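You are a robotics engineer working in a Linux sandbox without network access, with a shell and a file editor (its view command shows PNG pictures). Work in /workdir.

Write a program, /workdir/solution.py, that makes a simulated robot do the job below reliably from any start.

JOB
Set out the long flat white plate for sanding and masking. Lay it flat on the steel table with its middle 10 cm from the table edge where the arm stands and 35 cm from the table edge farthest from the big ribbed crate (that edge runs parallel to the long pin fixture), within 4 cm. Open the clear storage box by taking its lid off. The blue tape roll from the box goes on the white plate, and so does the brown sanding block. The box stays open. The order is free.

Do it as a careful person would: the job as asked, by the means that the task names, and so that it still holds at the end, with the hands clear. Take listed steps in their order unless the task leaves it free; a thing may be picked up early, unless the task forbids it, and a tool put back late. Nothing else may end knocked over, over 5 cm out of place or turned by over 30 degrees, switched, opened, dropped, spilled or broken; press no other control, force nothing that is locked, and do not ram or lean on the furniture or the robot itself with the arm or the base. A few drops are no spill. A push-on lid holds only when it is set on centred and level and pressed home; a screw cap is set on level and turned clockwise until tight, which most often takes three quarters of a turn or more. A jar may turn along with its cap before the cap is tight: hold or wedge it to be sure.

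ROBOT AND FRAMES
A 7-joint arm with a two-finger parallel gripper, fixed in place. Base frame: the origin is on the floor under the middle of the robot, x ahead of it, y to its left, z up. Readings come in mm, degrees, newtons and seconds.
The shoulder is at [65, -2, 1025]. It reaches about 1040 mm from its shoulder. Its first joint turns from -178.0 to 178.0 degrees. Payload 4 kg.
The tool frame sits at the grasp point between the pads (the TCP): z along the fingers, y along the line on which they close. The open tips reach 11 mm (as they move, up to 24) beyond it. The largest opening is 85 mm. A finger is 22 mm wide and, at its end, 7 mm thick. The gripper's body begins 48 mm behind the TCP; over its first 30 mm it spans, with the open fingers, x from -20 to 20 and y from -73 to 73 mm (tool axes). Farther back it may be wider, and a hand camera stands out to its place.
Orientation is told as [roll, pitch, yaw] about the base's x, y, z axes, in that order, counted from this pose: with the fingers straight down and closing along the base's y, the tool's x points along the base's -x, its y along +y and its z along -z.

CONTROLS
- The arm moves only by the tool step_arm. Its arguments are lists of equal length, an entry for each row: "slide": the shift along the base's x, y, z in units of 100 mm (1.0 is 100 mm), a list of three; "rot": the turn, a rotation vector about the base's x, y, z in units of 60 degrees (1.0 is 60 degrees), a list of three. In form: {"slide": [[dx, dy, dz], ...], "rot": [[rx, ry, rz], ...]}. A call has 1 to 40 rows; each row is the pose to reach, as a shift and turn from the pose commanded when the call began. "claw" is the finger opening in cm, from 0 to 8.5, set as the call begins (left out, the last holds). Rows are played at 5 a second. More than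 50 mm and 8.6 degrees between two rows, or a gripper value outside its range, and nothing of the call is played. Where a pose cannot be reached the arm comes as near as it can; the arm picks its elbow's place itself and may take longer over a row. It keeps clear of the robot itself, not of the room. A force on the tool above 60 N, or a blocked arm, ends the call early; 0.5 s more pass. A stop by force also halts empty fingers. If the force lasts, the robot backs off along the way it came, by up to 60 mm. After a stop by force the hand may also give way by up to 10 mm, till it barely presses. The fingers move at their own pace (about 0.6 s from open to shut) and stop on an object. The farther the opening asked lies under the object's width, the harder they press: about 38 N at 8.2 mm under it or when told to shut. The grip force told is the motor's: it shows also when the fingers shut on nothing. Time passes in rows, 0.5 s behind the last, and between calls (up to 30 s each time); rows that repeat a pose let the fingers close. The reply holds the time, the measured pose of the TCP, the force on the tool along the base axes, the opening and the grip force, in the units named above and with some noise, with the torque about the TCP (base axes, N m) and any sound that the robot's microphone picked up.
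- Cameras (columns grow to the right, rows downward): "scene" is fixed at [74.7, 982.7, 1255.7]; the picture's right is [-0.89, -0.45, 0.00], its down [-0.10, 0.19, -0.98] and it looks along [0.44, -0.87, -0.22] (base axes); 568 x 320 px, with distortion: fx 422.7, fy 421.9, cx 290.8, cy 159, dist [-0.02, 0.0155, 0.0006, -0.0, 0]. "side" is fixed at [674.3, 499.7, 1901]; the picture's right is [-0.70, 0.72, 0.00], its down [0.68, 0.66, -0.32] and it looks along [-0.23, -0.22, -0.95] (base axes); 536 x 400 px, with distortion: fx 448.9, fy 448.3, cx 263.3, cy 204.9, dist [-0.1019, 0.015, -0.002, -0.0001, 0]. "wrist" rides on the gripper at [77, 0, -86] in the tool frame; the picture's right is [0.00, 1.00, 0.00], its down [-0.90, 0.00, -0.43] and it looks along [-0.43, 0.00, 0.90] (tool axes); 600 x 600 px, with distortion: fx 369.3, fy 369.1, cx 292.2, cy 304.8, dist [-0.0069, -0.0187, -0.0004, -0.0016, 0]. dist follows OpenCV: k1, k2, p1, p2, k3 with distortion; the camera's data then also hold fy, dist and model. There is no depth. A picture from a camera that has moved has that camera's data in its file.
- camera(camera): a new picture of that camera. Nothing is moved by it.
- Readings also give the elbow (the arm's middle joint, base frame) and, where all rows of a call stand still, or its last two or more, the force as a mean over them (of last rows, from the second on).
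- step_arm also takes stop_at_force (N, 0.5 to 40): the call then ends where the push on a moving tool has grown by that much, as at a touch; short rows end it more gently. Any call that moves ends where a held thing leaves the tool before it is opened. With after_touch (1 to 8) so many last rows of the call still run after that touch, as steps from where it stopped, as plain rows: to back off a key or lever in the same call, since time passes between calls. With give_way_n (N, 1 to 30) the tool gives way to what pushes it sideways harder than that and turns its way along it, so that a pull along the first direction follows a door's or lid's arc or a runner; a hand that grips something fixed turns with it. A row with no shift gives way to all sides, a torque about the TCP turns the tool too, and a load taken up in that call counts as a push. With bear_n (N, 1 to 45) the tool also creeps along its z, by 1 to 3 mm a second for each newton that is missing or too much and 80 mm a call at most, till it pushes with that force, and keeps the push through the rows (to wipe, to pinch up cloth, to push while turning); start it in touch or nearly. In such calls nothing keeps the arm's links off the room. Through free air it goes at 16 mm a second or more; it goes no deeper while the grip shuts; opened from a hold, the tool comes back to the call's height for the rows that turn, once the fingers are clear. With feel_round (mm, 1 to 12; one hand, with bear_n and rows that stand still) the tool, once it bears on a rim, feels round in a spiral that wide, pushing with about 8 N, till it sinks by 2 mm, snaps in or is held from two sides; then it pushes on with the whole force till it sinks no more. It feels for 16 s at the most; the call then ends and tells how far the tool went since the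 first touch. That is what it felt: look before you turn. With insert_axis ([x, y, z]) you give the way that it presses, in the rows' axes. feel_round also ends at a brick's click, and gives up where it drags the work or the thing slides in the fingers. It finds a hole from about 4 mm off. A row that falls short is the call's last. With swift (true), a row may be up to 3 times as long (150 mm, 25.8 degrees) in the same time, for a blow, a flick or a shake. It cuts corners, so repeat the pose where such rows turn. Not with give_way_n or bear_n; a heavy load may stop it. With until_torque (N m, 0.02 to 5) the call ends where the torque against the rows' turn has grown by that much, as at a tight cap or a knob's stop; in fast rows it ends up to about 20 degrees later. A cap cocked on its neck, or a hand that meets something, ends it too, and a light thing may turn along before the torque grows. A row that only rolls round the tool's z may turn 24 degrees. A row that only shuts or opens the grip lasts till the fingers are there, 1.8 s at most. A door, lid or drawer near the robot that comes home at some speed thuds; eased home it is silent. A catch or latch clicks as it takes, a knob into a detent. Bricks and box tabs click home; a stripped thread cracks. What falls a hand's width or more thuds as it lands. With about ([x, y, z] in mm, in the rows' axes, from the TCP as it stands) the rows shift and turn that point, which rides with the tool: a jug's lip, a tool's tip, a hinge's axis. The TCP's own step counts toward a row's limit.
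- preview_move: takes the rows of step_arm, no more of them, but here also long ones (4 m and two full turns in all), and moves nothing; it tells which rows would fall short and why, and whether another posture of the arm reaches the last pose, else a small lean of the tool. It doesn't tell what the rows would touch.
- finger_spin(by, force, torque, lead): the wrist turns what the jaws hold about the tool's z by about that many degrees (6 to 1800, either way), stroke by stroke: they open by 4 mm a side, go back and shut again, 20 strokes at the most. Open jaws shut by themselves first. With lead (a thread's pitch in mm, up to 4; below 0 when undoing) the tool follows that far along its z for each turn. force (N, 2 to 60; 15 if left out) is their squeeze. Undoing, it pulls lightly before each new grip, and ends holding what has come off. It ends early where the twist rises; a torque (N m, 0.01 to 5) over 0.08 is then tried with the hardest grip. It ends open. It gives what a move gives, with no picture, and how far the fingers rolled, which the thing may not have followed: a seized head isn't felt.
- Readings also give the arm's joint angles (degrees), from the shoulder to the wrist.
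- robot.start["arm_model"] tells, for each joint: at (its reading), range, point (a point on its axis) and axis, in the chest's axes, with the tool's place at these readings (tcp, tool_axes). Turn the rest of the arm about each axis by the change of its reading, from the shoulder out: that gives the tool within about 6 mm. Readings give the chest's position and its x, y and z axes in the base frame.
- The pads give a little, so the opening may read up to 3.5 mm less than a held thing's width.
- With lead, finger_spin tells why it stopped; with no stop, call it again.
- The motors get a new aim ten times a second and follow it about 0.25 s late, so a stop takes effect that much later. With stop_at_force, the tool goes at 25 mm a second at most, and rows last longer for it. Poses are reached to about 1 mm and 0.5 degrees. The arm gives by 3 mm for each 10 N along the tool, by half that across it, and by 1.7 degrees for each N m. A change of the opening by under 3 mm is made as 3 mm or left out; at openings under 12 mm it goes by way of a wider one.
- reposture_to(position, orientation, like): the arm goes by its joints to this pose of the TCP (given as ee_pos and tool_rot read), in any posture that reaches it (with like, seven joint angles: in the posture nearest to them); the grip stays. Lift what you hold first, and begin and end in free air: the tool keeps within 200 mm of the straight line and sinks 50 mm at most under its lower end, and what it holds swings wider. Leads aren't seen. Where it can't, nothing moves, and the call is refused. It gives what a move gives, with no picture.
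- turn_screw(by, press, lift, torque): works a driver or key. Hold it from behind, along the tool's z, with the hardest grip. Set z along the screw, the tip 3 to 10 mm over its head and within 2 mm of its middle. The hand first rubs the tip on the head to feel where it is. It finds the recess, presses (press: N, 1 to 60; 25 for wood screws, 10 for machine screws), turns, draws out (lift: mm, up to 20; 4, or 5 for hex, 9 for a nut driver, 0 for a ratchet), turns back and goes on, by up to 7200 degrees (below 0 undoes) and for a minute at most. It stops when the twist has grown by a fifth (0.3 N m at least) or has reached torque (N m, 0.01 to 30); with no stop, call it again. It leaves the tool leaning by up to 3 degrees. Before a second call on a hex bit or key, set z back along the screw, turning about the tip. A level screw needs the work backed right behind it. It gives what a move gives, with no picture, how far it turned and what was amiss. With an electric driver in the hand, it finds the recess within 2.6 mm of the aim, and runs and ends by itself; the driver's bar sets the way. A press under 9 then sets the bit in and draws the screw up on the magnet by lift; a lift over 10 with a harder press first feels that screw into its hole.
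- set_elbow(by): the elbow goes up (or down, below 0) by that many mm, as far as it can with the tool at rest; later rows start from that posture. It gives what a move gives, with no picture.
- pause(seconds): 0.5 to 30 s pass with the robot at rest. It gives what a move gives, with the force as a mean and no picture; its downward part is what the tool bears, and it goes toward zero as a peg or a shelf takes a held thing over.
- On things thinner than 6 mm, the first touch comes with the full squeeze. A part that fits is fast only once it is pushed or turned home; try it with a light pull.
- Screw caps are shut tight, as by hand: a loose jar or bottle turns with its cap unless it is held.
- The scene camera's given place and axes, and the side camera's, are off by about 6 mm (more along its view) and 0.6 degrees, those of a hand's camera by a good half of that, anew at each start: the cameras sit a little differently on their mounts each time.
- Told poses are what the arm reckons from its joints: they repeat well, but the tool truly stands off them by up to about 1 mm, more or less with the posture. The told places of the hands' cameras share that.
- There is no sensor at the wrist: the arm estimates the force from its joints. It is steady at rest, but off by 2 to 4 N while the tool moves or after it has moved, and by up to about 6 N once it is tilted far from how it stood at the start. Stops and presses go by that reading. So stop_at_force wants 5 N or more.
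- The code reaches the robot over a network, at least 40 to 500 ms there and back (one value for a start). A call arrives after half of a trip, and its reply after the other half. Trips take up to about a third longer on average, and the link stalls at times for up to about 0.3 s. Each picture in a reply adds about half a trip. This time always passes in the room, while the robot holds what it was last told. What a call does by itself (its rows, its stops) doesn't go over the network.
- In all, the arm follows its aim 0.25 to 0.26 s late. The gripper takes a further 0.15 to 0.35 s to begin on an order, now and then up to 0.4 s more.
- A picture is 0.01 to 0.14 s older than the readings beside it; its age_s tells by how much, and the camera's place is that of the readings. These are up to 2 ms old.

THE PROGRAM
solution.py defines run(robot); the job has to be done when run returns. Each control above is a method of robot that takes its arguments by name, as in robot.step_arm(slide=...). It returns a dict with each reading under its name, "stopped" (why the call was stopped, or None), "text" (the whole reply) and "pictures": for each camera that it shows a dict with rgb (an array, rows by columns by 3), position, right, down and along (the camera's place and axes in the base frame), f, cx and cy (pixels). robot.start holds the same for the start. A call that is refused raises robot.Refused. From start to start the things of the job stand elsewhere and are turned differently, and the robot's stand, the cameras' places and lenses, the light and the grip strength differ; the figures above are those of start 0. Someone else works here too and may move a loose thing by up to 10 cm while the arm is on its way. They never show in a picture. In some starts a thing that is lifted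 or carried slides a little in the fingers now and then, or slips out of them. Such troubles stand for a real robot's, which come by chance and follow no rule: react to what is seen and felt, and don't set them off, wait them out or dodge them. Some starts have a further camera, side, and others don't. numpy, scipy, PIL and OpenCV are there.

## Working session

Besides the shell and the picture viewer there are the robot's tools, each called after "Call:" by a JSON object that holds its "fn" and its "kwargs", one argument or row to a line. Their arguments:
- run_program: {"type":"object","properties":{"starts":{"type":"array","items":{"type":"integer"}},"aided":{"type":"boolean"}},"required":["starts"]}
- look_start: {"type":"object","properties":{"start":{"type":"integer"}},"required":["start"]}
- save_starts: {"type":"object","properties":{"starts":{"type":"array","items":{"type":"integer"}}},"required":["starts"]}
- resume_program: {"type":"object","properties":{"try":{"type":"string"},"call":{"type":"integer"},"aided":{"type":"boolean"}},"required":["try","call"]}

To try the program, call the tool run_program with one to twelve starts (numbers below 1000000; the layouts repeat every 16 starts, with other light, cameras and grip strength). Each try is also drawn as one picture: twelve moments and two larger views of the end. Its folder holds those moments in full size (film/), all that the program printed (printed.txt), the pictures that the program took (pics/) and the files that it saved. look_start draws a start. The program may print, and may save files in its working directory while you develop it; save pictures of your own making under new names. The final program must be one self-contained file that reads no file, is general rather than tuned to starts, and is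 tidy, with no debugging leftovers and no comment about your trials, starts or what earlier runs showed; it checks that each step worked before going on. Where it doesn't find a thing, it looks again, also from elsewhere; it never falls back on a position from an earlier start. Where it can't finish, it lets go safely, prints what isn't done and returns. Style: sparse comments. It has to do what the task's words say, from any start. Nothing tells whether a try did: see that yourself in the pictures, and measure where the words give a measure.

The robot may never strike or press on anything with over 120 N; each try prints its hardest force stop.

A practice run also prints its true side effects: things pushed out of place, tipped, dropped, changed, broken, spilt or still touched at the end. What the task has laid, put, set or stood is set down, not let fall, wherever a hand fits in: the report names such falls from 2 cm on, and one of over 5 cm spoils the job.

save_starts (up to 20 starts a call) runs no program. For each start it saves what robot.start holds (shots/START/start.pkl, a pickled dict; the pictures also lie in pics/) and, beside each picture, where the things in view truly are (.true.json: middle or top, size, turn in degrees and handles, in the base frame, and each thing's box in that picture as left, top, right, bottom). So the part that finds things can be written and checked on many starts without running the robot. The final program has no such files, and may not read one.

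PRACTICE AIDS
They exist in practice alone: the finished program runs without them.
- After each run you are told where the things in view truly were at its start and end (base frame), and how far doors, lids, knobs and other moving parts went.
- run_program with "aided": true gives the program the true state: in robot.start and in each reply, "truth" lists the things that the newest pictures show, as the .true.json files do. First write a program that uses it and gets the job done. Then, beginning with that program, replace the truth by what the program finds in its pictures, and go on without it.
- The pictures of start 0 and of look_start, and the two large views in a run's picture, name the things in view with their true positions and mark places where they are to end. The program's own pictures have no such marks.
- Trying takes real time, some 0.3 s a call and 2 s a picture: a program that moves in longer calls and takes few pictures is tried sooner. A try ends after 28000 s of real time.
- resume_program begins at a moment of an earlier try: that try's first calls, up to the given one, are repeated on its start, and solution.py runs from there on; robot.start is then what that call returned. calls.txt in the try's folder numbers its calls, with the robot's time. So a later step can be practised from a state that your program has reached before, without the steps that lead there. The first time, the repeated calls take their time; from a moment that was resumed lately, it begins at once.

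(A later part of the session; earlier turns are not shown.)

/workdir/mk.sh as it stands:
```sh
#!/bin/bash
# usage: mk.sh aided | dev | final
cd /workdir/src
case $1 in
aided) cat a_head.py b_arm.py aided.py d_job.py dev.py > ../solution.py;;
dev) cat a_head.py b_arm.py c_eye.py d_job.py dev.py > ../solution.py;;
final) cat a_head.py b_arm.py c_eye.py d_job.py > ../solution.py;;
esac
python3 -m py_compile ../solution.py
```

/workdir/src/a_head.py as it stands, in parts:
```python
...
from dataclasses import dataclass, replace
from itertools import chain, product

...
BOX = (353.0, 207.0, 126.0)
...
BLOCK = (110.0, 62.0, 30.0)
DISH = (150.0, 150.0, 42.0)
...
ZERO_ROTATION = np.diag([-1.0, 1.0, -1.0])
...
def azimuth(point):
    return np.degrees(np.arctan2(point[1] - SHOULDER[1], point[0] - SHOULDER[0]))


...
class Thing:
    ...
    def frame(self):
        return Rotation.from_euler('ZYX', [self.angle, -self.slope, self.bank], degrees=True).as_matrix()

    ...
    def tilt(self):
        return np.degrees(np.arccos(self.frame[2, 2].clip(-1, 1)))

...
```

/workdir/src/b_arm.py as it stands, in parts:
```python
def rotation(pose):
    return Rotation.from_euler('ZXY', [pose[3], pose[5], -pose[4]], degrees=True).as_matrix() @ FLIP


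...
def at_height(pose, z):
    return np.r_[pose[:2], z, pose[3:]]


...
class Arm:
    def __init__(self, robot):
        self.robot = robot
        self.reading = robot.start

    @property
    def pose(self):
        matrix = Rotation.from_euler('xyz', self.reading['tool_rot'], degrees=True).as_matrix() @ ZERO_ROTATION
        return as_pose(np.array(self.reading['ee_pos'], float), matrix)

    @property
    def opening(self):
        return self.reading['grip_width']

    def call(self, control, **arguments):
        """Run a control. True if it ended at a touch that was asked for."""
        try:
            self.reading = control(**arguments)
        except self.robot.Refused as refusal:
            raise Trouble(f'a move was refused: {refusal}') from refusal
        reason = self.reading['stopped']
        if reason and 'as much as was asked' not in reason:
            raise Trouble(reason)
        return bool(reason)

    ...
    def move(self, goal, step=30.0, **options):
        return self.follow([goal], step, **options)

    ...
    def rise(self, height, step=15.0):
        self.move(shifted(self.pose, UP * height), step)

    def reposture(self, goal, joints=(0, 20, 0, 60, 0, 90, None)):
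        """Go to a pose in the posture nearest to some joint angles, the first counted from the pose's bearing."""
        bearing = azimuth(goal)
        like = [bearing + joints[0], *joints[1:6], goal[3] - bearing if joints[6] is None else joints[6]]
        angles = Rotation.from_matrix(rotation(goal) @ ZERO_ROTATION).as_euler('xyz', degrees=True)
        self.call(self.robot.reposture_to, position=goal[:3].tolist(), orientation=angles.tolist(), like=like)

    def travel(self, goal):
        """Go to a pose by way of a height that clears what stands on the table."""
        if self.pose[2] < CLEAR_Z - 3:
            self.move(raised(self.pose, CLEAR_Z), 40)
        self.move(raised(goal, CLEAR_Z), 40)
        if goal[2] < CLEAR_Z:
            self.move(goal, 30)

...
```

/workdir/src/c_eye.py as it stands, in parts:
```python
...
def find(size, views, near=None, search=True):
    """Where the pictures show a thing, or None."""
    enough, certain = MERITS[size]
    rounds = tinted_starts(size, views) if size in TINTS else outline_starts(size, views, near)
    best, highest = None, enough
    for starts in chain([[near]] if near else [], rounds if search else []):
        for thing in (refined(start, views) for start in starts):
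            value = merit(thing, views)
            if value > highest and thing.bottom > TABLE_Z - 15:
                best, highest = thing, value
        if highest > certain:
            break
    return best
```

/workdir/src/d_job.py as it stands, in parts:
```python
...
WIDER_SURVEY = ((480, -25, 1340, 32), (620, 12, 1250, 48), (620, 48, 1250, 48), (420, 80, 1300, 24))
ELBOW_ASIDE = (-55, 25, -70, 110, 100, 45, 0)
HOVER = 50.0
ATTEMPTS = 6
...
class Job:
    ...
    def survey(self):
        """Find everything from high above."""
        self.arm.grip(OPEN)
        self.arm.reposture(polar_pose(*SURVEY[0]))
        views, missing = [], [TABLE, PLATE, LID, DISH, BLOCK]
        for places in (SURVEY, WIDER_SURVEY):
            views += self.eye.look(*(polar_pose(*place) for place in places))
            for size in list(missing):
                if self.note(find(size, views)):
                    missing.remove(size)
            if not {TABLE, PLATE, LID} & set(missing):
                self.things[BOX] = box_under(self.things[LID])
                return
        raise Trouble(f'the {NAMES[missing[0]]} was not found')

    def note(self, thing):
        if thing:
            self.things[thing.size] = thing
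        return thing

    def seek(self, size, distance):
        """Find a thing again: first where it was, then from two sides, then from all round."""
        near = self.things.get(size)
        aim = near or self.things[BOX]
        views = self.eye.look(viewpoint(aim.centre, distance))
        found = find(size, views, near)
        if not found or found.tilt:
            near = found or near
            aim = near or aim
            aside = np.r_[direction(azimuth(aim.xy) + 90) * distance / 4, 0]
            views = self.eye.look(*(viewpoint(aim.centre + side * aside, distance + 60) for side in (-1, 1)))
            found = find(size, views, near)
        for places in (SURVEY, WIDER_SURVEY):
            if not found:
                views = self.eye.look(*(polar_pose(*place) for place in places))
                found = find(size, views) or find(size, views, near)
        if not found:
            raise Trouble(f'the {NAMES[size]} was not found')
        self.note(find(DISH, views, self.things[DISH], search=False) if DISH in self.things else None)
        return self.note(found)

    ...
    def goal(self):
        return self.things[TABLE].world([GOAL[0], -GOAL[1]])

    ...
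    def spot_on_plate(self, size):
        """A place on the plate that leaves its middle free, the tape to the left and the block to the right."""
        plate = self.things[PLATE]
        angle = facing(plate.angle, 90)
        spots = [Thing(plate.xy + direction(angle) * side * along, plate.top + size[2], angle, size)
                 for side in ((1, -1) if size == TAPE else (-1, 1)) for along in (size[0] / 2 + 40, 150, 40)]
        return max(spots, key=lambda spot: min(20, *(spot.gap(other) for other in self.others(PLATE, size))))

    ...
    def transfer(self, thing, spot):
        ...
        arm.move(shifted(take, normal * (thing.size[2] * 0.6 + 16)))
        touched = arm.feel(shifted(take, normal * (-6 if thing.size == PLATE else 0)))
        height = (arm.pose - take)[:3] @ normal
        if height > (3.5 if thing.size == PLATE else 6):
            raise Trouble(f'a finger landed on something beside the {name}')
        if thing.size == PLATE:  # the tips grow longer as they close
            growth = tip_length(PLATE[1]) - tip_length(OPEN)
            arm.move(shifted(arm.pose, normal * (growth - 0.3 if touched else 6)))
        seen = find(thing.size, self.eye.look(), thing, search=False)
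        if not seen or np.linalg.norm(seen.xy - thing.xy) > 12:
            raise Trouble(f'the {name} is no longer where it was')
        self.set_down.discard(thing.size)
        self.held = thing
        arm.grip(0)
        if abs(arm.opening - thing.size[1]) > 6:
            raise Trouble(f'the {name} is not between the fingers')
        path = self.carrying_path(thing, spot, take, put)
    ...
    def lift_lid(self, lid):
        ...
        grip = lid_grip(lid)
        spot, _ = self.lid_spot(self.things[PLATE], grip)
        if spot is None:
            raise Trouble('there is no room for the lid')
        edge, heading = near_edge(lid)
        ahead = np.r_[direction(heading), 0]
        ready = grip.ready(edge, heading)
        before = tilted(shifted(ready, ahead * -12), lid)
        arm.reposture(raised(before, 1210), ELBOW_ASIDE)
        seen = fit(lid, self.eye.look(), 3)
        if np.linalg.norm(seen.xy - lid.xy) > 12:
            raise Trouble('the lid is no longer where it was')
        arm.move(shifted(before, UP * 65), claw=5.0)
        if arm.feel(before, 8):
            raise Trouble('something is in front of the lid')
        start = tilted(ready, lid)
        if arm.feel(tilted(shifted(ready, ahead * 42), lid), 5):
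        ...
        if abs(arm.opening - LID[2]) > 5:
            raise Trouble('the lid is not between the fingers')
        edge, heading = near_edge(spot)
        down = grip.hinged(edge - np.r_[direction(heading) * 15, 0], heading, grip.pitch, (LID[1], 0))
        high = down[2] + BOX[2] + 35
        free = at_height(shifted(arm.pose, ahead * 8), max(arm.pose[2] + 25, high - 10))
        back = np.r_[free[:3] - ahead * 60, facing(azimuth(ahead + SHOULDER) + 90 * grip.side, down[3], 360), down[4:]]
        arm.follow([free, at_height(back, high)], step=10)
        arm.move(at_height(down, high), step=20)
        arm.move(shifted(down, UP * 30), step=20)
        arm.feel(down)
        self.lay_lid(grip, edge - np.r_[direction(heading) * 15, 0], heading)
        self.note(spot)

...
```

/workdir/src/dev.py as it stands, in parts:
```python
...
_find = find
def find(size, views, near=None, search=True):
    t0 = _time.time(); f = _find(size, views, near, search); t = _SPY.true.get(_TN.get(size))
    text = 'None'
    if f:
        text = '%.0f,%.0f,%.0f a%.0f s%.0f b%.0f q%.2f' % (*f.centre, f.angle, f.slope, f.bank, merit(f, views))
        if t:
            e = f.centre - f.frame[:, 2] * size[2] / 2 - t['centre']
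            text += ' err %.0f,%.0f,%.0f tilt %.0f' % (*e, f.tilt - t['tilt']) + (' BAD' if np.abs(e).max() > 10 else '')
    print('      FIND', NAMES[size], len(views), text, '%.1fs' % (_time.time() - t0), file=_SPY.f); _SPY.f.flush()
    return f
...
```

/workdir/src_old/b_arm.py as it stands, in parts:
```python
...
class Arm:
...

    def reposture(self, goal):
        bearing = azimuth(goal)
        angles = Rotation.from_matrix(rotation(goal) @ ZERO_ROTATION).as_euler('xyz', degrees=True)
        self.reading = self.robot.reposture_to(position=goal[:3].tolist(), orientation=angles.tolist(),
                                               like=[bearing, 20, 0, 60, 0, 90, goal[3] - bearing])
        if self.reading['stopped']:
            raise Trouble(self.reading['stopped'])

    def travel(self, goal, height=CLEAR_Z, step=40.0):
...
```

```bash
cd /workdir && grep FIND runs/015_start0/trace.txt | cut -c12-; cat runs/015_start0/printed.txt; grep -E 'lid|TRUE' runs/015_start27/trace.txt | grep -v pause | sed -n 8,50p | sed -E 's/step_ //; s/, /,/g' | cut -c1-170
```

```text
table 4 244,852,900 a0 s0 b0 q0.98 5.0s
plate 4 624,206,1041 a0 s0 b0 q0.77 err 4,-0,-0 tilt 0 6.2s
lid 4 646,207,1032 a96 s0 b0 q0.62 err 4,-4,-2 tilt 0 4.9s
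dish 4 363,225,942 a9 s0 b0 q0.72 err 3,-1,0 tilt 0 1.1s
sanding block 4 None 15.5s
plate 1 622,206,1039 a0 s0 b0 q0.80 err 2,-0,-2 tilt 0 0.3s
plate 2 623,206,1041 a0 s0 b0 q0.81 err 3,-0,-0 tilt 0 0.5s
dish 2 363,224,942 a20 s0 b0 q0.54 err 3,-2,0 tilt 0 0.1s
plate 1 622,206,1041 a0 s0 b0 q0.82 err 2,-0,0 tilt 0 0.3s
plate 1 622,206,1042 a1 s0 b0 q0.74 err 2,-0,1 tilt 0 0.4s
plate 1 346,500,906 a65 s0 b0 q0.88 err 2,1,-0 tilt 0 0.5s
dish 1 366,227,942 a13 s0 b0 q0.76 err 6,1,0 tilt 0 0.0s
lid 1 646,211,1035 a96 s0 b0 q0.93 err 4,-0,0 tilt 0 0.3s
dish 1 370,224,942 a21 s0 b0 q0.78 err 10,-2,0 tilt 0 0.0s
lid 1 642,624,919 a100 s0 b0 q0.81 err 3,1,2 tilt 0 7.6s
dish 1 None 0.0s
tape roll 1 653,319,1002 a1 s0 b0 q1.09 err 2,0,-0 tilt 0 0.5s
dish 1 362,225,942 a21 s0 b0 q0.78 err 2,-1,0 tilt 0 0.0s
tape roll 1 652,320,1002 a5 s0 b0 q1.04 err 1,1,0 tilt 0 0.3s
tape roll 1 652,320,1002 a8 s0 b0 q0.81 err 1,1,0 tilt 0 0.3s
tape roll 1 381,569,931 a67 s0 b0 q1.09 err 2,1,1 tilt 0 0.3s
tape roll 2 381,569,929 a66 s0 b0 q1.03 err 2,1,-1 tilt 0 0.6s
dish 2 363,227,942 a21 s0 b0 q0.73 err 3,1,0 tilt 0 0.0s
sanding block 1 362,225,945 a0 s0 b0 q0.98 err 2,-1,-3 tilt 0 0.9s
sanding block 2 363,226,946 a0 s0 b0 q0.95 err 3,0,-2 tilt 0 0.5s
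dish 2 363,226,942 a20 s0 b0 q0.97 err 3,0,0 tilt 0 0.0s
sanding block 1 361,226,948 a0 s0 b0 q0.99 err 1,-0,-0 tilt 0 0.4s
sanding block 1 361,226,948 a0 s0 b0 q0.90 err 1,-0,-0 tilt 0 0.2s
sanding block 1 307,414,937 a65 s0 b0 q0.90 err 2,1,1 tilt 0 0.3s
dish 1 362,226,942 a16 s0 b0 q0.91 err 2,1,0 tilt 0 0.0s
plate 1 346,501,905 a65 s0 b0 q0.76 err 2,2,-1 tilt 0 0.2s
plate 2 346,500,906 a65 s0 b0 q0.77 err 2,1,-0 tilt 0 0.5s
dish 2 362,226,942 a18 s0 b0 q0.89 err 2,1,0 tilt 0 0.0s
lid 1 642,624,919 a100 s0 b0 q0.83 err 3,1,2 tilt 0 0.2s
dish 1 None 0.0s
tape roll 1 381,569,930 a68 s0 b0 q1.08 err 2,1,-0 tilt 0 0.3s
dish 1 None 0.1s
sanding block 1 307,414,938 a65 s0 b0 q0.91 err 2,1,2 tilt 0 0.5s
dish 1 362,226,942 a22 s0 b0 q0.93 err 2,1,0 tilt 0 0.1s
      FIND lid 4 693,84,1033 a96 s0 b0 q0.76 err -0,-1,-1 tilt 0 4.1s
      TRUE flat white plate (671.0,80.0,1058.0) -180.0 0
      TRUE flat white plate (342.0,497.0,924.0) -91.0 1
      TRUE flat white plate (342.0,496.0,903.0) -90.0 0
      FIND lid 1 692,85,1034 a96 s0 b0 q0.98 err -1,-0,-0 tilt 0 0.3s
47 lift_lid:957 repos 0 t 111.2 [549.5,69.3,1210.2] [54,0,-84] F [0.6,0.2,0.3] w 85.3 q [-90,20,-121,107,54,40,43]  
49 lift_lid:958 camera 11
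50 lift_lid:961 6 t 115.1 [548.8,69.0,1102.9] [54,0,-84] F [0.2,-0.7,1.0] w 50.4 q [-95,7,-108,123,65,11,26]  
51 lift_lid:962 17 t 119.4 [549.4,69.6,1038.2] [54,0,-84] F [0.5,-0.6,0.9] w 50.4 q [-107,-13,-103,131,59,-18,28]  
52 lift_lid:965 14 t 122.8 [590.7,74.4,1038.2] [54,0,-84] F [-1.6,-1.0,0.5] w 50.4 q [-120,-18,-113,125,67,-21,18] TOUCH 
53 lift_lid:970 3 t 124.1 [582.7,73.4,1036.5] [54,0,-84] F [1.1,-0.5,0.0] w 50.4 q [-118,-17,-111,126,65,-22,20]  
54 lift_lid:972 3 t 126.1 [581.3,72.9,1035.4] [54,0,-84] F [-2.5,0.7,0.7] w 28.9 q [-117,-18,-110,127,63,-23,22]  
55 lift_lid:973 30 t 132.8 [621.4,77.1,1159.4] [54,0,-84] F [0.8,-0.4,0.1] w 16.9 q [-106,-14,-97,105,130,-26,-46]  [('heard','pop')]
      TRUE storage box lid (717.0,86.0,1087.0) -175.0 37
56 lift_lid:981 12 t 136.4 [569.1,71.5,1206.8] [54,0,-84] F [2.0,-0.9,-0.1] w 16.9 q [-78,-19,-63,105,130,-38,-48]  
      TRUE storage box lid (663.0,80.0,1133.0) -174.0 38
57 lift_lid:982 25 t 142.6 [504.3,517.2,1205.3] [54,0,-90] F [0.7,-1.2,-0.5] w 16.9 q [-88,-63,-64,51,124,-78,-117]  
      TRUE storage box lid (598.0,515.0,1132.0) 180.0 38
58 lift_lid:983 9 t 145.1 [502.8,517.2,1075.2] [54,0,-91] F [0.3,-0.9,-0.6] w 16.9 q [-82,-75,-68,70,119,-66,-114]  
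      TRUE storage box lid (597.0,515.0,1002.0) 179.0 38
59 lift_lid:984 8 t 147.5 [503.1,516.5,1047.6] [55,0,-90] F [0.1,-0.9,2.9] w 16.9 q [-80,-78,-69,74,117,-62,-113]  
      TRUE storage box lid (598.0,516.0,975.0) 180.0 37
60 lay_lid:992 3 t 149.2 [504.3,516.4,1045.4] [54,0,-90] F [0.0,-0.9,-0.4] w 44.7 q [-81,-78,-69,74,117,-63,-113]  
      TRUE storage box lid (595.0,516.0,968.0) 180.0 33
61 lay_lid:993 14 t 152.8 [488.9,516.9,944.6] [54,0,-90] F [0.9,-0.1,0.9] w 44.7 q [-77,-86,-74,81,112,-56,-115]  
      TRUE storage box lid (595.0,516.0,919.0) -180.0 5
62 lay_lid:994 5 t 154.6 [488.9,516.9,936.4] [54,0,-90] F [0.6,-0.6,1.9] w 44.7 q [-77,-87,-74,81,111,-56,-115] TOUCH 
      TRUE storage box lid (596.0,516.0,914.0) -180.0 3
63 lay_lid:995 10 t 157.3 [459.1,516.7,937.5] [54,0,-90] F [1.2,-1.2,-0.6] w 44.7 q [-74,-88,-73,83,112,-58,-116]  
      TRUE storage box lid (597.0,516.0,908.0) -180.0 0
64 lay_lid:997 3 t 158.7 [443.8,517.0,1018.2] [54,0,-90] F [0.9,-1.0,-0.9] w 44.7 q [-73,-81,-68,79,118,-64,-115]  
      FIND lid 1 597,515,918 a90 s0 b0 q0.91 err -0,-1,1 tilt 0 0.3s
      TRUE tape roll (703.0,193.0,1061.0) -180.0 0
      TRUE tape roll (343.0,573.0,941.0) -177.0 0
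      TRUE tape roll (344.0,572.0,919.0) -177.0 0
      TRUE sanding block (411.0,100.0,981.0) 180.0 0
      TRUE sanding block (342.0,401.0,945.0) -91.0 0
      TRUE sanding block (342.0,400.0,922.0) -90.0 0
      FIND lid 1 597,515,918 a90 s0 b0 q0.91 err 0,-1,1 tilt 0 0.4s
```

View /workdir/runs/015_start0/film.png

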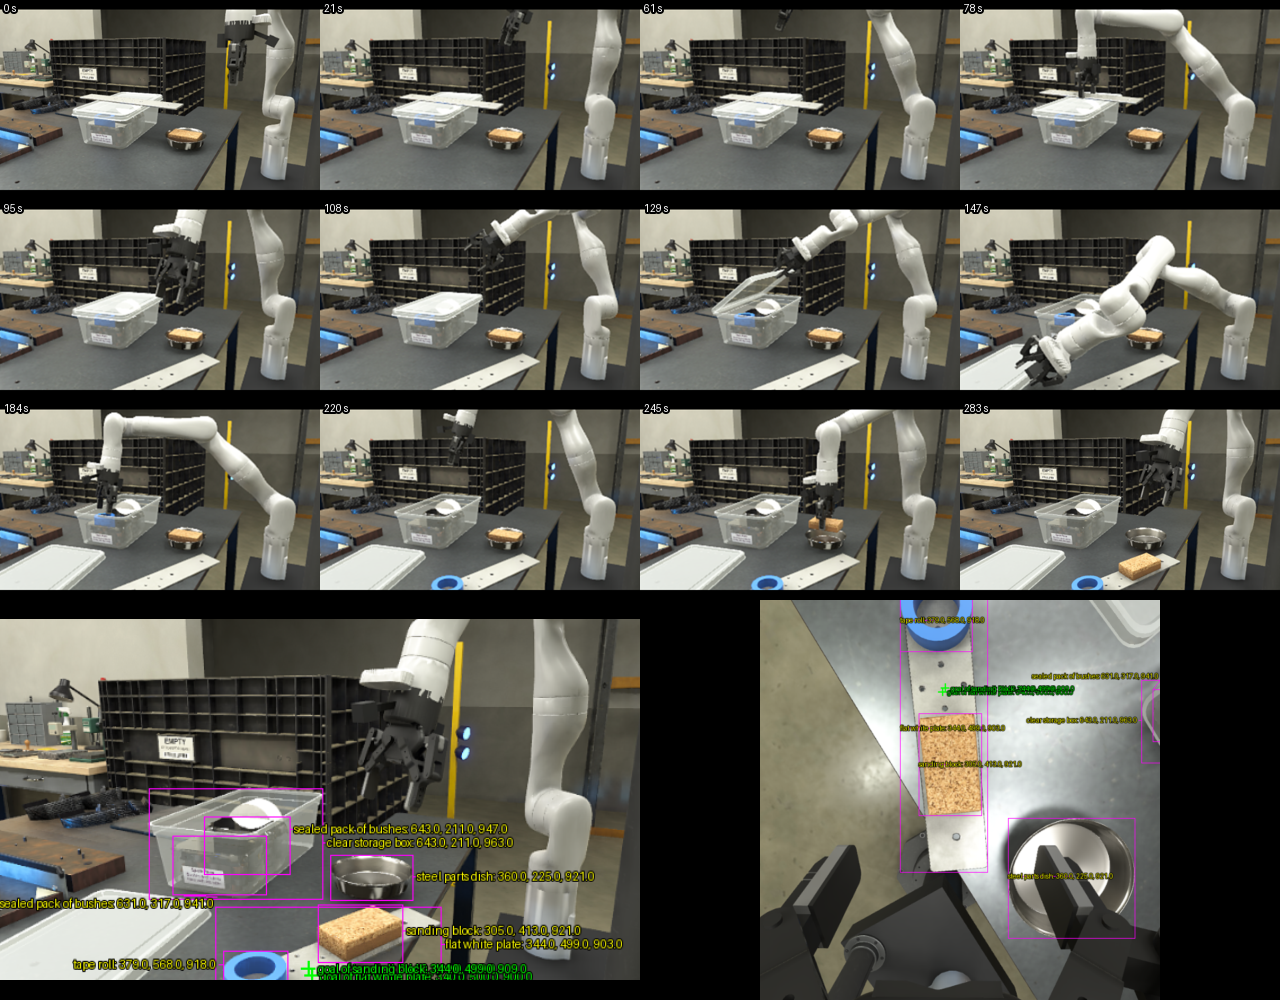

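```bash
cd /workdir && cat > ed.py <<'E'
import sys
def sub(f,*pairs):
    p='/workdir/src/'+f;s=open(p).read()
    for a,b in zip(pairs[::2],pairs[1::2]):
        assert s.count(a)==1,(f,s.count(a),a)
        s=s.replace(a,b)
    open(p,'w').write(s)
def between(f,a,b,new):
    p='/workdir/src/'+f;s=open(p).read()
    assert s.count(a)==1,(f,s.count(a),a)
    i=s.index(a);j=s.index(b,i+1) if b else len(s)
    open(p,'w').write(s[:i]+new+s[j:])
E
python3 - <<'E'
from ed import *
sub('a_head.py',"np.degrees(np.arccos(self.frame[2, 2].clip(-1, 1)))","np.hypot(self.slope, self.bank)","chain, product","chain, islice, product")
sub('c_eye.py','''def find(size, views, near=None, search=True):
    """Where the pictures show a thing, or None."""''','''def find(size, views, near=None, searches=2):
    """Where the pictures show a thing, or None. It is tried near a given place before any search."""''',"rounds if search else []","islice(rounds, searches)")
sub('dev.py',"search=True","searches=2","near, search)","near, searches)")
between('b_arm.py','    def reposture(self','    def travel(','''    def reposture(self, goal):
        """Go to a pose with the elbow up and the joints near the middle of their ranges."""
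        bearing = azimuth(goal)
        angles = Rotation.from_matrix(rotation(goal) @ ZERO_ROTATION).as_euler('xyz', degrees=True)
        joints = [bearing, 10, 0, 90, 0, 25, -goal[5]] if abs(goal[5]) > 35 else [bearing, 20, 0, 60, 0, 90, 0]
        self.call(self.robot.reposture_to, position=goal[:3].tolist(), orientation=angles.tolist(), like=joints)

''')
sub('b_arm.py','''    def call(self''','''    @property
    def twisted(self):
        joints = self.reading['joint angles']
        return abs(joints[0] - azimuth(self.pose)) > 85 or abs(joints[2]) > 85

    def call(self''',"[bearing, 10, 0, 90, 0, 25, -goal[5]]","[bearing, 10, 0, 90, 0, 25, goal[3] - bearing]","[bearing, 20, 0, 60, 0, 90, 0]","[bearing, 20, 0, 60, 0, 90, goal[3] - bearing]")
sub('b_arm.py','''        joints = [bearing, 10, 0, 90, 0, 25, goal[3] - bearing] if abs(goal[5]) > 35 else [bearing, 20, 0, 60, 0, 90, goal[3] - bearing]
''','''        fingers_down = -np.degrees(np.arcsin(rotation(goal)[2, 2]))
        joints = [bearing, 15, 0, 80, 0, max(25, fingers_down), goal[3] - bearing]
''')
sub('d_job.py',"ELBOW_ASIDE = (-55, 25, -70, 110, 100, 45, 0)\n","",", ELBOW_ASIDE)",")",
"self.note(find(size, views)):","self.note(find(size, views, searches=1 if size == BLOCK else 2)):",
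"aim = near or self.things[BOX]","aim = near or self.things.get(DISH if size == BLOCK else BOX, self.things[BOX])",
"        self.note(find(DISH, views, self.things[DISH], search=False) if DISH in self.things else None)\n","",
"thing, search=False)","thing, searches=0)","(size[0] / 2 + 40, 150, 40)","(size[0] / 2 + 20, 150, 20)",
'''        arm.move(at_height(down, high), step=20)
''','''        if arm.twisted:
            arm.rise(80)
            arm.reposture(arm.pose)
        arm.move(at_height(down, high), step=20)
''')
E
cat > sm.sh <<'E'
#!/bin/bash
# sm.sh runprefix : troubles and bad finds of each start
for d in /workdir/runs/$1_*; do echo "== $(basename $d)"; grep -E 'BAD|None|REFUSED|heard|left the|out of reach|stopped in|blocked' $d/trace.txt | grep -v -E "'pop'|sanding block 4 None" | sed -E 's/ q \[[^]]*\]//; s/step_ //; s/, /,/g; s/; the commanded pose.*measured one//; s/^ +//' | cut -c1-${2:-170}; done
E
chmod +x sm.sh; ./mk.sh dev
```

```text
(no output)
```

Call:
{"fn": "run_program", "kwargs": {
  "starts": [4,7,9,11,12,15,25,27],
  "aided": true
}}

```text
start 4: the program ran to its end; ended at 291 s after 156 calls; force stops 0; side effects: none; picture: runs/016_start4/film.png
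truly, at the start (base frame, mm): flat white plate middle [620.0, 55.0, 1038.0], turned 180.0 degrees; bare table strip top [370.0, 295.0, 900.0], turned 180.0 degrees; clear storage box middle [642.0, 60.0, 963.0], turned -174.0 degrees; tape roll middle [651.0, 168.0, 990.0], turned 180.0 degrees; sanding block middle [360.0, 75.0, 933.0], turned 180.0 degrees; steel parts dish middle [360.0, 75.0, 921.0], turned 180.0 degrees
truly, at the end (base frame, mm): flat white plate middle [343.0, 556.0, 903.0], turned -89.0 degrees; bare table strip top [370.0, 295.0, 900.0], turned 180.0 degrees; clear storage box middle [642.0, 60.0, 963.0], turned -174.0 degrees; tape roll middle [343.0, 615.0, 918.0], turned -176.0 degrees; sanding block middle [346.0, 482.0, 921.0], turned -90.0 degrees; storage box lid middle [602.0, 496.0, 908.0], turned -180.0 degrees; steel parts dish middle [360.0, 75.0, 921.0], turned 180.0 degrees; sealed pack of bushes middle [631.0, 167.0, 941.0], turned -174.0 degrees
Trying again: stopped in row 3: the held thing left the tool; the commanded pose is now the measured one
Trying again: stopped in row 7: the held thing left the tool; the commanded pose is now the measured one

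start 7: the program ran to its end; ended at 288 s after 138 calls; force stops 0; side effects: none; picture: runs/016_start7/film.png
truly, at the start (base frame, mm): flat white plate middle [567.0, 180.0, 1038.0], turned 180.0 degrees; bare table strip top [370.0, 345.0, 900.0], turned 180.0 degrees; clear storage box middle [589.0, 185.0, 963.0], turned -174.0 degrees; tape roll middle [598.0, 293.0, 990.0], turned 180.0 degrees; sanding block middle [307.0, 200.0, 933.0], turned 180.0 degrees; storage box lid middle [589.0, 185.0, 1026.0], turned -174.0 degrees; steel parts dish middle [307.0, 200.0, 921.0], turned 180.0 degrees; label roll middle [623.0, 104.0, 960.0], turned -174.0 degrees; sealed pack of bushes middle [589.0, 185.0, 947.0], turned -174.0 degrees; sealed pack of bushes middle [578.0, 292.0, 941.0], turned -174.0 degrees
truly, at the end (base frame, mm): flat white plate middle [343.0, 597.0, 903.0], turned -90.0 degrees; bare table strip top [370.0, 345.0, 900.0], turned 180.0 degrees; clear storage box middle [591.0, 185.0, 963.0], turned -174.0 degrees; tape roll middle [343.0, 654.0, 918.0], turned -170.0 degrees; sanding block middle [343.0, 522.0, 921.0], turned -91.0 degrees; steel parts dish middle [307.0, 200.0, 921.0], turned 180.0 degrees; sealed pack of bushes middle [579.0, 292.0, 941.0], turned -174.0 degrees; storage box lid middle [627.0, 631.0, 908.0], turned -170.0 degrees; sealed pack of bushes middle [591.0, 185.0, 947.0], turned -174.0 degrees
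Trying again: stopped in row 20: the held thing left the tool; the commanded pose is now the measured one

start 9: the program ran to its end; ended at 211 s after 96 calls; force stops 0; side effects: blue tape was dropped, not set down; picture: runs/016_start9/film.png
truly, at the start (base frame, mm): flat white plate middle [620.0, 255.0, 1038.0], turned 180.0 degrees; bare table strip top [370.0, 345.0, 900.0], turned 180.0 degrees; clear storage box middle [642.0, 260.0, 963.0], turned -174.0 degrees; tape roll middle [651.0, 368.0, 990.0], turned 180.0 degrees; sanding block middle [360.0, 275.0, 933.0], turned 180.0 degrees; steel parts dish middle [360.0, 275.0, 921.0], turned 180.0 degrees; storage box lid middle [642.0, 260.0, 1026.0], turned -174.0 degrees; label roll middle [676.0, 179.0, 960.0], turned -174.0 degrees; sealed pack of bushes middle [642.0, 260.0, 947.0], turned -174.0 degrees
truly, at the end (base frame, mm): flat white plate middle [343.0, 601.0, 903.0], turned -90.0 degrees; bare table strip top [370.0, 345.0, 900.0], turned 180.0 degrees; clear storage box middle [643.0, 260.0, 963.0], turned -174.0 degrees; tape roll middle [601.0, 462.0, 920.0], turned 67.0 degrees; sanding block middle [360.0, 275.0, 933.0], turned 180.0 degrees; sealed pack of bushes middle [631.0, 367.0, 941.0], turned -174.0 degrees; sealed pack of bushes middle [643.0, 260.0, 947.0], turned -174.0 degrees; storage box lid middle [589.0, 694.0, 908.0], turned -160.0 degrees; label roll middle [677.0, 179.0, 961.0], turned -174.0 degrees; steel parts dish middle [360.0, 275.0, 921.0], turned 180.0 degrees
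Trying again: stopped in row 11: the held thing left the tool; the commanded pose is now the measured one
Trying again: the arm fell short of a pose
CRASH <run_path>.Trouble: the arm fell short of a pose [('run', 1077), ('achieve', 1068), ('let_go', 1057), ('move', 269), ('follow', 266), ('<genexpr>', 266), ('play', 252)]

start 11: the program ran to its end; ended at 274 s after 119 calls; force stops 0; side effects: none; picture: runs/016_start11/film.png
truly, at the start (base frame, mm): flat white plate middle [671.0, 80.0, 1038.0], turned 180.0 degrees; bare table strip top [370.0, 245.0, 900.0], turned 180.0 degrees; clear storage box middle [693.0, 85.0, 963.0], turned -174.0 degrees; tape roll middle [702.0, 193.0, 990.0], turned 180.0 degrees; sanding block middle [411.0, 100.0, 933.0], turned 180.0 degrees; steel parts dish middle [411.0, 100.0, 921.0], turned 180.0 degrees; storage box lid middle [693.0, 85.0, 1026.0], turned -174.0 degrees
truly, at the end (base frame, mm): flat white plate middle [342.0, 500.0, 903.0], turned -89.0 degrees; bare table strip top [370.0, 245.0, 900.0], turned 180.0 degrees; clear storage box middle [694.0, 85.0, 963.0], turned -174.0 degrees; tape roll middle [342.0, 558.0, 918.0], turned -176.0 degrees; sanding block middle [343.0, 426.0, 921.0], turned -89.0 degrees; steel parts dish middle [411.0, 100.0, 921.0], turned 180.0 degrees; storage box lid middle [649.0, 520.0, 908.0], turned -180.0 degrees; sealed pack of bushes middle [682.0, 192.0, 941.0], turned -174.0 degrees

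start 12: the program ran to its end; ended at 293 s after 158 calls; force stops 0; side effects: none; picture: runs/016_start12/film.png
truly, at the start (base frame, mm): flat white plate middle [620.0, 215.0, 1038.0], turned -180.0 degrees; bare table strip top [370.0, 345.0, 900.0], turned 180.0 degrees; clear storage box middle [642.0, 220.0, 963.0], turned -174.0 degrees; tape roll middle [651.0, 329.0, 990.0], turned -180.0 degrees; sanding block middle [360.0, 235.0, 933.0], turned -180.0 degrees; steel parts dish middle [360.0, 235.0, 921.0], turned -180.0 degrees; storage box lid middle [642.0, 220.0, 1026.0], turned -174.0 degrees; sealed pack of bushes middle [630.0, 327.0, 941.0], turned -174.0 degrees; sealed pack of bushes middle [642.0, 220.0, 947.0], turned -174.0 degrees
truly, at the end (base frame, mm): flat white plate middle [344.0, 599.0, 903.0], turned -90.0 degrees; bare table strip top [370.0, 345.0, 900.0], turned 180.0 degrees; clear storage box middle [644.0, 220.0, 963.0], turned -174.0 degrees; tape roll middle [345.0, 656.0, 918.0], turned -176.0 degrees; sanding block middle [344.0, 524.0, 921.0], turned -90.0 degrees; steel parts dish middle [360.0, 235.0, 921.0], turned -180.0 degrees; sealed pack of bushes middle [632.0, 327.0, 941.0], turned -174.0 degrees; storage box lid middle [606.0, 675.0, 908.0], turned -159.0 degrees; sealed pack of bushes middle [645.0, 220.0, 947.0], turned -174.0 degrees
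Trying again: stopped in row 6: the held thing left the tool; the commanded pose is now the measured one
Trying again: stopped in row 6: the held thing left the tool; the commanded pose is now the measured one

start 15: the program ran to its end; ended at 238 s after 119 calls; force stops 0; side effects: none; picture: runs/016_start15/film.png
truly, at the start (base frame, mm): flat white plate middle [620.0, 194.0, 1038.0], turned 180.0 degrees; bare table strip top [370.0, 245.0, 900.0], turned 180.0 degrees; clear storage box middle [642.0, 199.0, 963.0], turned -174.0 degrees; tape roll middle [651.0, 307.0, 990.0], turned 180.0 degrees; sanding block middle [360.0, 214.0, 933.0], turned 180.0 degrees; steel parts dish middle [360.0, 214.0, 921.0], turned 180.0 degrees; storage box lid middle [642.0, 199.0, 1026.0], turned -174.0 degrees; label roll middle [676.0, 118.0, 960.0], turned -174.0 degrees; sealed pack of bushes middle [642.0, 199.0, 947.0], turned -174.0 degrees
truly, at the end (base frame, mm): flat white plate middle [341.0, 500.0, 903.0], turned -115.0 degrees; bare table strip top [370.0, 245.0, 900.0], turned 180.0 degrees; clear storage box middle [645.0, 199.0, 963.0], turned -174.0 degrees; tape roll middle [365.0, 552.0, 918.0], turned -177.0 degrees; sanding block middle [308.0, 431.0, 921.0], turned -115.0 degrees; steel parts dish middle [360.0, 214.0, 921.0], turned 180.0 degrees; sealed pack of bushes middle [632.0, 306.0, 941.0], turned -174.0 degrees; sealed pack of bushes middle [645.0, 199.0, 947.0], turned -174.0 degrees

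start 25: the program ran to its end; ended at 280 s after 120 calls; force stops 0; side effects: none; picture: runs/016_start25/film.png
truly, at the start (base frame, mm): flat white plate middle [620.0, 255.0, 1038.0], turned 180.0 degrees; bare table strip top [370.0, 345.0, 900.0], turned 180.0 degrees; clear storage box middle [642.0, 260.0, 963.0], turned -174.0 degrees; tape roll middle [651.0, 368.0, 990.0], turned 180.0 degrees; sanding block middle [360.0, 275.0, 933.0], turned 180.0 degrees; steel parts dish middle [360.0, 275.0, 921.0], turned 180.0 degrees; storage box lid middle [642.0, 260.0, 1026.0], turned -174.0 degrees; label roll middle [676.0, 179.0, 960.0], turned -174.0 degrees; sealed pack of bushes middle [642.0, 260.0, 947.0], turned -174.0 degrees
truly, at the end (base frame, mm): flat white plate middle [340.0, 597.0, 903.0], turned -91.0 degrees; bare table strip top [370.0, 345.0, 900.0], turned 180.0 degrees; clear storage box middle [643.0, 260.0, 963.0], turned -174.0 degrees; tape roll middle [340.0, 651.0, 918.0], turned -175.0 degrees; sanding block middle [339.0, 521.0, 921.0], turned -90.0 degrees; steel parts dish middle [360.0, 275.0, 921.0], turned 180.0 degrees; sealed pack of bushes middle [631.0, 367.0, 941.0], turned -174.0 degrees; storage box lid middle [588.0, 694.0, 908.0], turned -160.0 degrees; sealed pack of bushes middle [643.0, 260.0, 947.0], turned -174.0 degrees

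start 27: the program ran to its end; ended at 308 s after 113 calls; force stops 0; side effects: none; picture: runs/016_start27/film.png
truly, at the start (base frame, mm): flat white plate middle [671.0, 80.0, 1038.0], turned 180.0 degrees; bare table strip top [370.0, 245.0, 900.0], turned 180.0 degrees; clear storage box middle [693.0, 85.0, 963.0], turned -174.0 degrees; tape roll middle [702.0, 193.0, 990.0], turned 180.0 degrees; sanding block middle [411.0, 100.0, 933.0], turned 180.0 degrees; steel parts dish middle [411.0, 100.0, 921.0], turned 180.0 degrees
truly, at the end (base frame, mm): flat white plate middle [342.0, 497.0, 903.0], turned -90.0 degrees; bare table strip top [370.0, 245.0, 900.0], turned 180.0 degrees; clear storage box middle [694.0, 85.0, 963.0], turned -174.0 degrees; tape roll middle [703.0, 193.0, 990.0], turned -180.0 degrees; sanding block middle [411.0, 100.0, 933.0], turned 180.0 degrees; storage box lid middle [663.0, 137.0, 1033.0], turned -172.0 degrees; steel parts dish middle [411.0, 100.0, 921.0], turned 180.0 degrees; sealed pack of bushes middle [694.0, 85.0, 947.0], turned -174.0 degrees; sealed pack of bushes middle [683.0, 192.0, 941.0], turned -174.0 degrees; label roll middle [728.0, 4.0, 961.0], turned -174.0 degrees
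Trying again: a move was refused: it found no way there; nothing moved
Trying again: the arm fell short of a pose
Trying again: the arm fell short of a pose
Trying again: the arm fell short of a pose
CRASH <run_path>.Trouble: stopped in row 14: the held thing left the tool; the commanded pose is now the measured one [('run', 1077), ('achieve', 1068), ('let_go', 1054), ('feel', 273), ('move', 269), ('follow', 266), ('<genexpr>', 266), ('play', 249), ('call', 243)]
```

```bash
cd /workdir && ./sm.sh 016; cat > tq.sh <<'E'
#!/bin/bash
awk -v a=$2 -v b=$3 '/^[0-9]/{n=$1} n>=a&&n<=b' /workdir/runs/$1/trace.txt | grep -v -E ' pause | camera ' | sed -E 's/step_ //; s/, /,/g; s/; the commanded pose.*measured one//; s/^ +/ /; s/ t [0-9.]+//' | cut -c1-${4:-220}
E
chmod +x tq.sh; ./tq.sh 016_start9 66 100
```

```text
== 016_start11
== 016_start12
28 transfer:937 6 t 66.4 [620.4,214.7,1079.8] [0,2,-180] F [-0.5,-1.0,-0.4] w 25.2 stopped in row 6: the held thing left the tool 
48 transfer:938 26 t 94.5 [567.6,288.2,1081.1] [0,2,-162] F [0.4,-1.1,-1.8] w 21.9 stopped in row 6: the held thing left the tool 
== 016_start15
== 016_start25
FIND lid 4 640,259,1019 a96 s-1 b-10 q0.67 err -1,-1,-16 tilt 10 BAD 29.8s
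== 016_start27
REFUSED lift_lid:988 reposture_to it found no way there; nothing moved
68 lift_lid:977 30 t 188.1 [557.2,69.4,1080.6] [55,0,-84] F [0.9,-0.4,-0.9] w 20.8  [('out of reach,approached as far as the arm can','row 15 (row 15: joint 7 at its end 
87 lift_lid:989 25 t 239.7 [557.3,121.0,1206.4] [53,0,-84] F [1.0,-1.0,-1.1] w 16.4  [('out of reach,approached as far as the arm can',"row 4 (row 4: the arm would meet t
110 lift_lid:977 30 t 304.2 [526.5,118.8,1101.9] [57,-2,-84] F [0.3,-1.1,0.5] w 19.5  [('out of reach,approached as far as the arm can','row 19 (row 19: joint 7 at its en
111 let_go:1054 36 t 307.6 [526.1,118.5,1047.0] [57,-2,-83] F [-0.3,1.0,0.6] w 0.0 stopped in row 14: the held thing left the tool; the commanded pose is now the measured
== 016_start4
28 transfer:937 3 t 62.5 [620.5,54.5,1070.4] [0,0,180] F [-0.8,0.7,1.1] w 65.7 stopped in row 3: the held thing left the tool 
117 transfer:937 7 t 231.1 [360.8,75.4,989.2] [0,0,-180] F [-0.9,1.0,0.9] w 50.8 stopped in row 7: the held thing left the tool 
== 016_start7
99 transfer:938 20 t 224.9 [341.9,521.8,975.8] [0,0,-90] F [1.3,0.8,-1.9] w 50.8 stopped in row 20: the held thing left the tool; the commanded pose is now the measured o
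== 016_start9
77 transfer:938 24 t 167.8 [513.1,495.5,1073.8] [0,14,-118] F [-0.4,1.9,0.3] w 15.7 stopped in row 11: the held thing left the tool; the commanded pose is now the measure
 FIND tape roll 1 651,368,1002 a12 s0 b0 q1.09 err -0,0,-0 tilt 0 0.7s
67 close_in:904 9 [632.3,354.9,1100.0] [0,14,-123] F [-1.3,2.0,0.5] w 84.8 q [31,46,8,28,-13,94,29]  
68 close_in:904 2 [649.8,366.2,1051.3] [0,14,-123] F [-1.1,1.6,0.5] w 84.8 q [31,49,7,32,-12,88,30]  
 FIND tape roll 1 651,369,1002 a19 s0 b0 q1.04 err 0,1,0 tilt 0 0.2s
71 transfer:920 1 [649.5,367.0,1033.6] [0,14,-123] F [-0.4,0.9,-0.3] w 84.8 q [31,48,7,38,-12,82,31]  
72 transfer:921 9 [650.2,366.6,998.9] [0,14,-123] F [-0.5,1.5,1.1] w 84.8 q [31,48,7,43,-12,77,32]  
 FIND tape roll 1 651,369,1002 a19 s0 b0 q0.83 err -0,1,-0 tilt 0 0.3s
75 transfer:933 3 [650.4,366.0,999.8] [0,14,-123] F [-0.9,1.9,-0.3] w 76.0 q [31,48,6,43,-12,77,31]  
76 transfer:937 10 [650.3,365.9,1073.4] [0,14,-123] F [-0.2,1.0,-1.7] w 76.0 q [30,50,6,25,-12,93,29]  
 TRUE tape roll (651.0,368.0,1064.0) -180.0 0
77 transfer:938 24 [513.1,495.5,1073.8] [0,14,-118] F [-0.4,1.9,0.3] w 15.7 q [49,43,9,39,-10,85,18] stopped in row 11: the held thing left the tool; the commanded pose is now the measured on [('heard','thud')]
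 TRUE tape roll (602.0,462.0,920.0) 68.0 13
78 let_go:1054 36 [513.4,495.5,931.3] [0,14,-118] F [-0.3,3.1,1.6] w 0.0 q [49,45,7,61,-10,61,21]  
79 let_go:1054 8 [513.0,495.1,925.5] [0,14,-118] F [-0.3,1.1,2.3] w 0.0 q [49,46,7,62,-10,60,21] TOUCH 
80 let_go:1055 3 [513.0,495.1,925.4] [0,14,-118] F [-0.6,1.8,0.8] w 28.0 q [49,46,7,62,-10,60,21]  
81 let_go:1057 7 [507.7,486.2,969.1] [0,14,-118] F [0.4,1.8,-0.8] w 28.0 q [49,42,7,60,-10,65,21]  
82 stand_off:1042 9 [467.6,441.3,1209.3] [0,14,-118] F [-0.5,2.1,-0.5] w 85.1 q [47,37,6,25,-8,105,16]  
83 stand_off:1043 repos 0 [385.0,352.4,1300.2] [0,24,-132] F [-0.1,2.2,-1.1] w 85.1 q [53,10,8,53,-2,93,2]  
84 seek:758 7 [479.2,457.0,1177.1] [0,18,-133] F [-1.0,1.8,0.9] w 85.1 q [50,32,7,41,-5,89,2]  
 FIND tape roll 1 603,461,932 a12 s-2 b12 q1.07 err 1,1,0 tilt -1 0.9s
87 seek:764 6 [604.8,377.2,1165.9] [0,18,-146] F [-2.3,2.3,0.8] w 85.1 q [37,41,9,26,-8,95,2]  
90 seek:764 6 [520.7,476.0,1167.1] [0,18,-134] F [0.1,0.7,-0.5] w 85.1 q [48,41,8,27,-6,94,2]  
 FIND tape roll 2 603,460,931 a33 s3 b12 q0.73 err 1,0,-1 tilt -0 9.9s
93 close_in:904 14 [588.2,437.3,1099.6] [-12,9,-179] F [-0.7,2.1,0.1] w 85.1 q [40,46,10,28,-13,91,-34]  
94 close_in:904 7 [603.4,448.4,991.3] [-12,9,-179] F [-2.3,-0.9,16.6] w 86.4 q [42,48,12,45,-14,74,-31]  
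95 let_go:1057 7 [597.0,439.1,1022.5] [-13,9,-179] F [-0.2,2.4,-1.0] w 85.1 q [41,46,11,44,-14,77,-30]  
```

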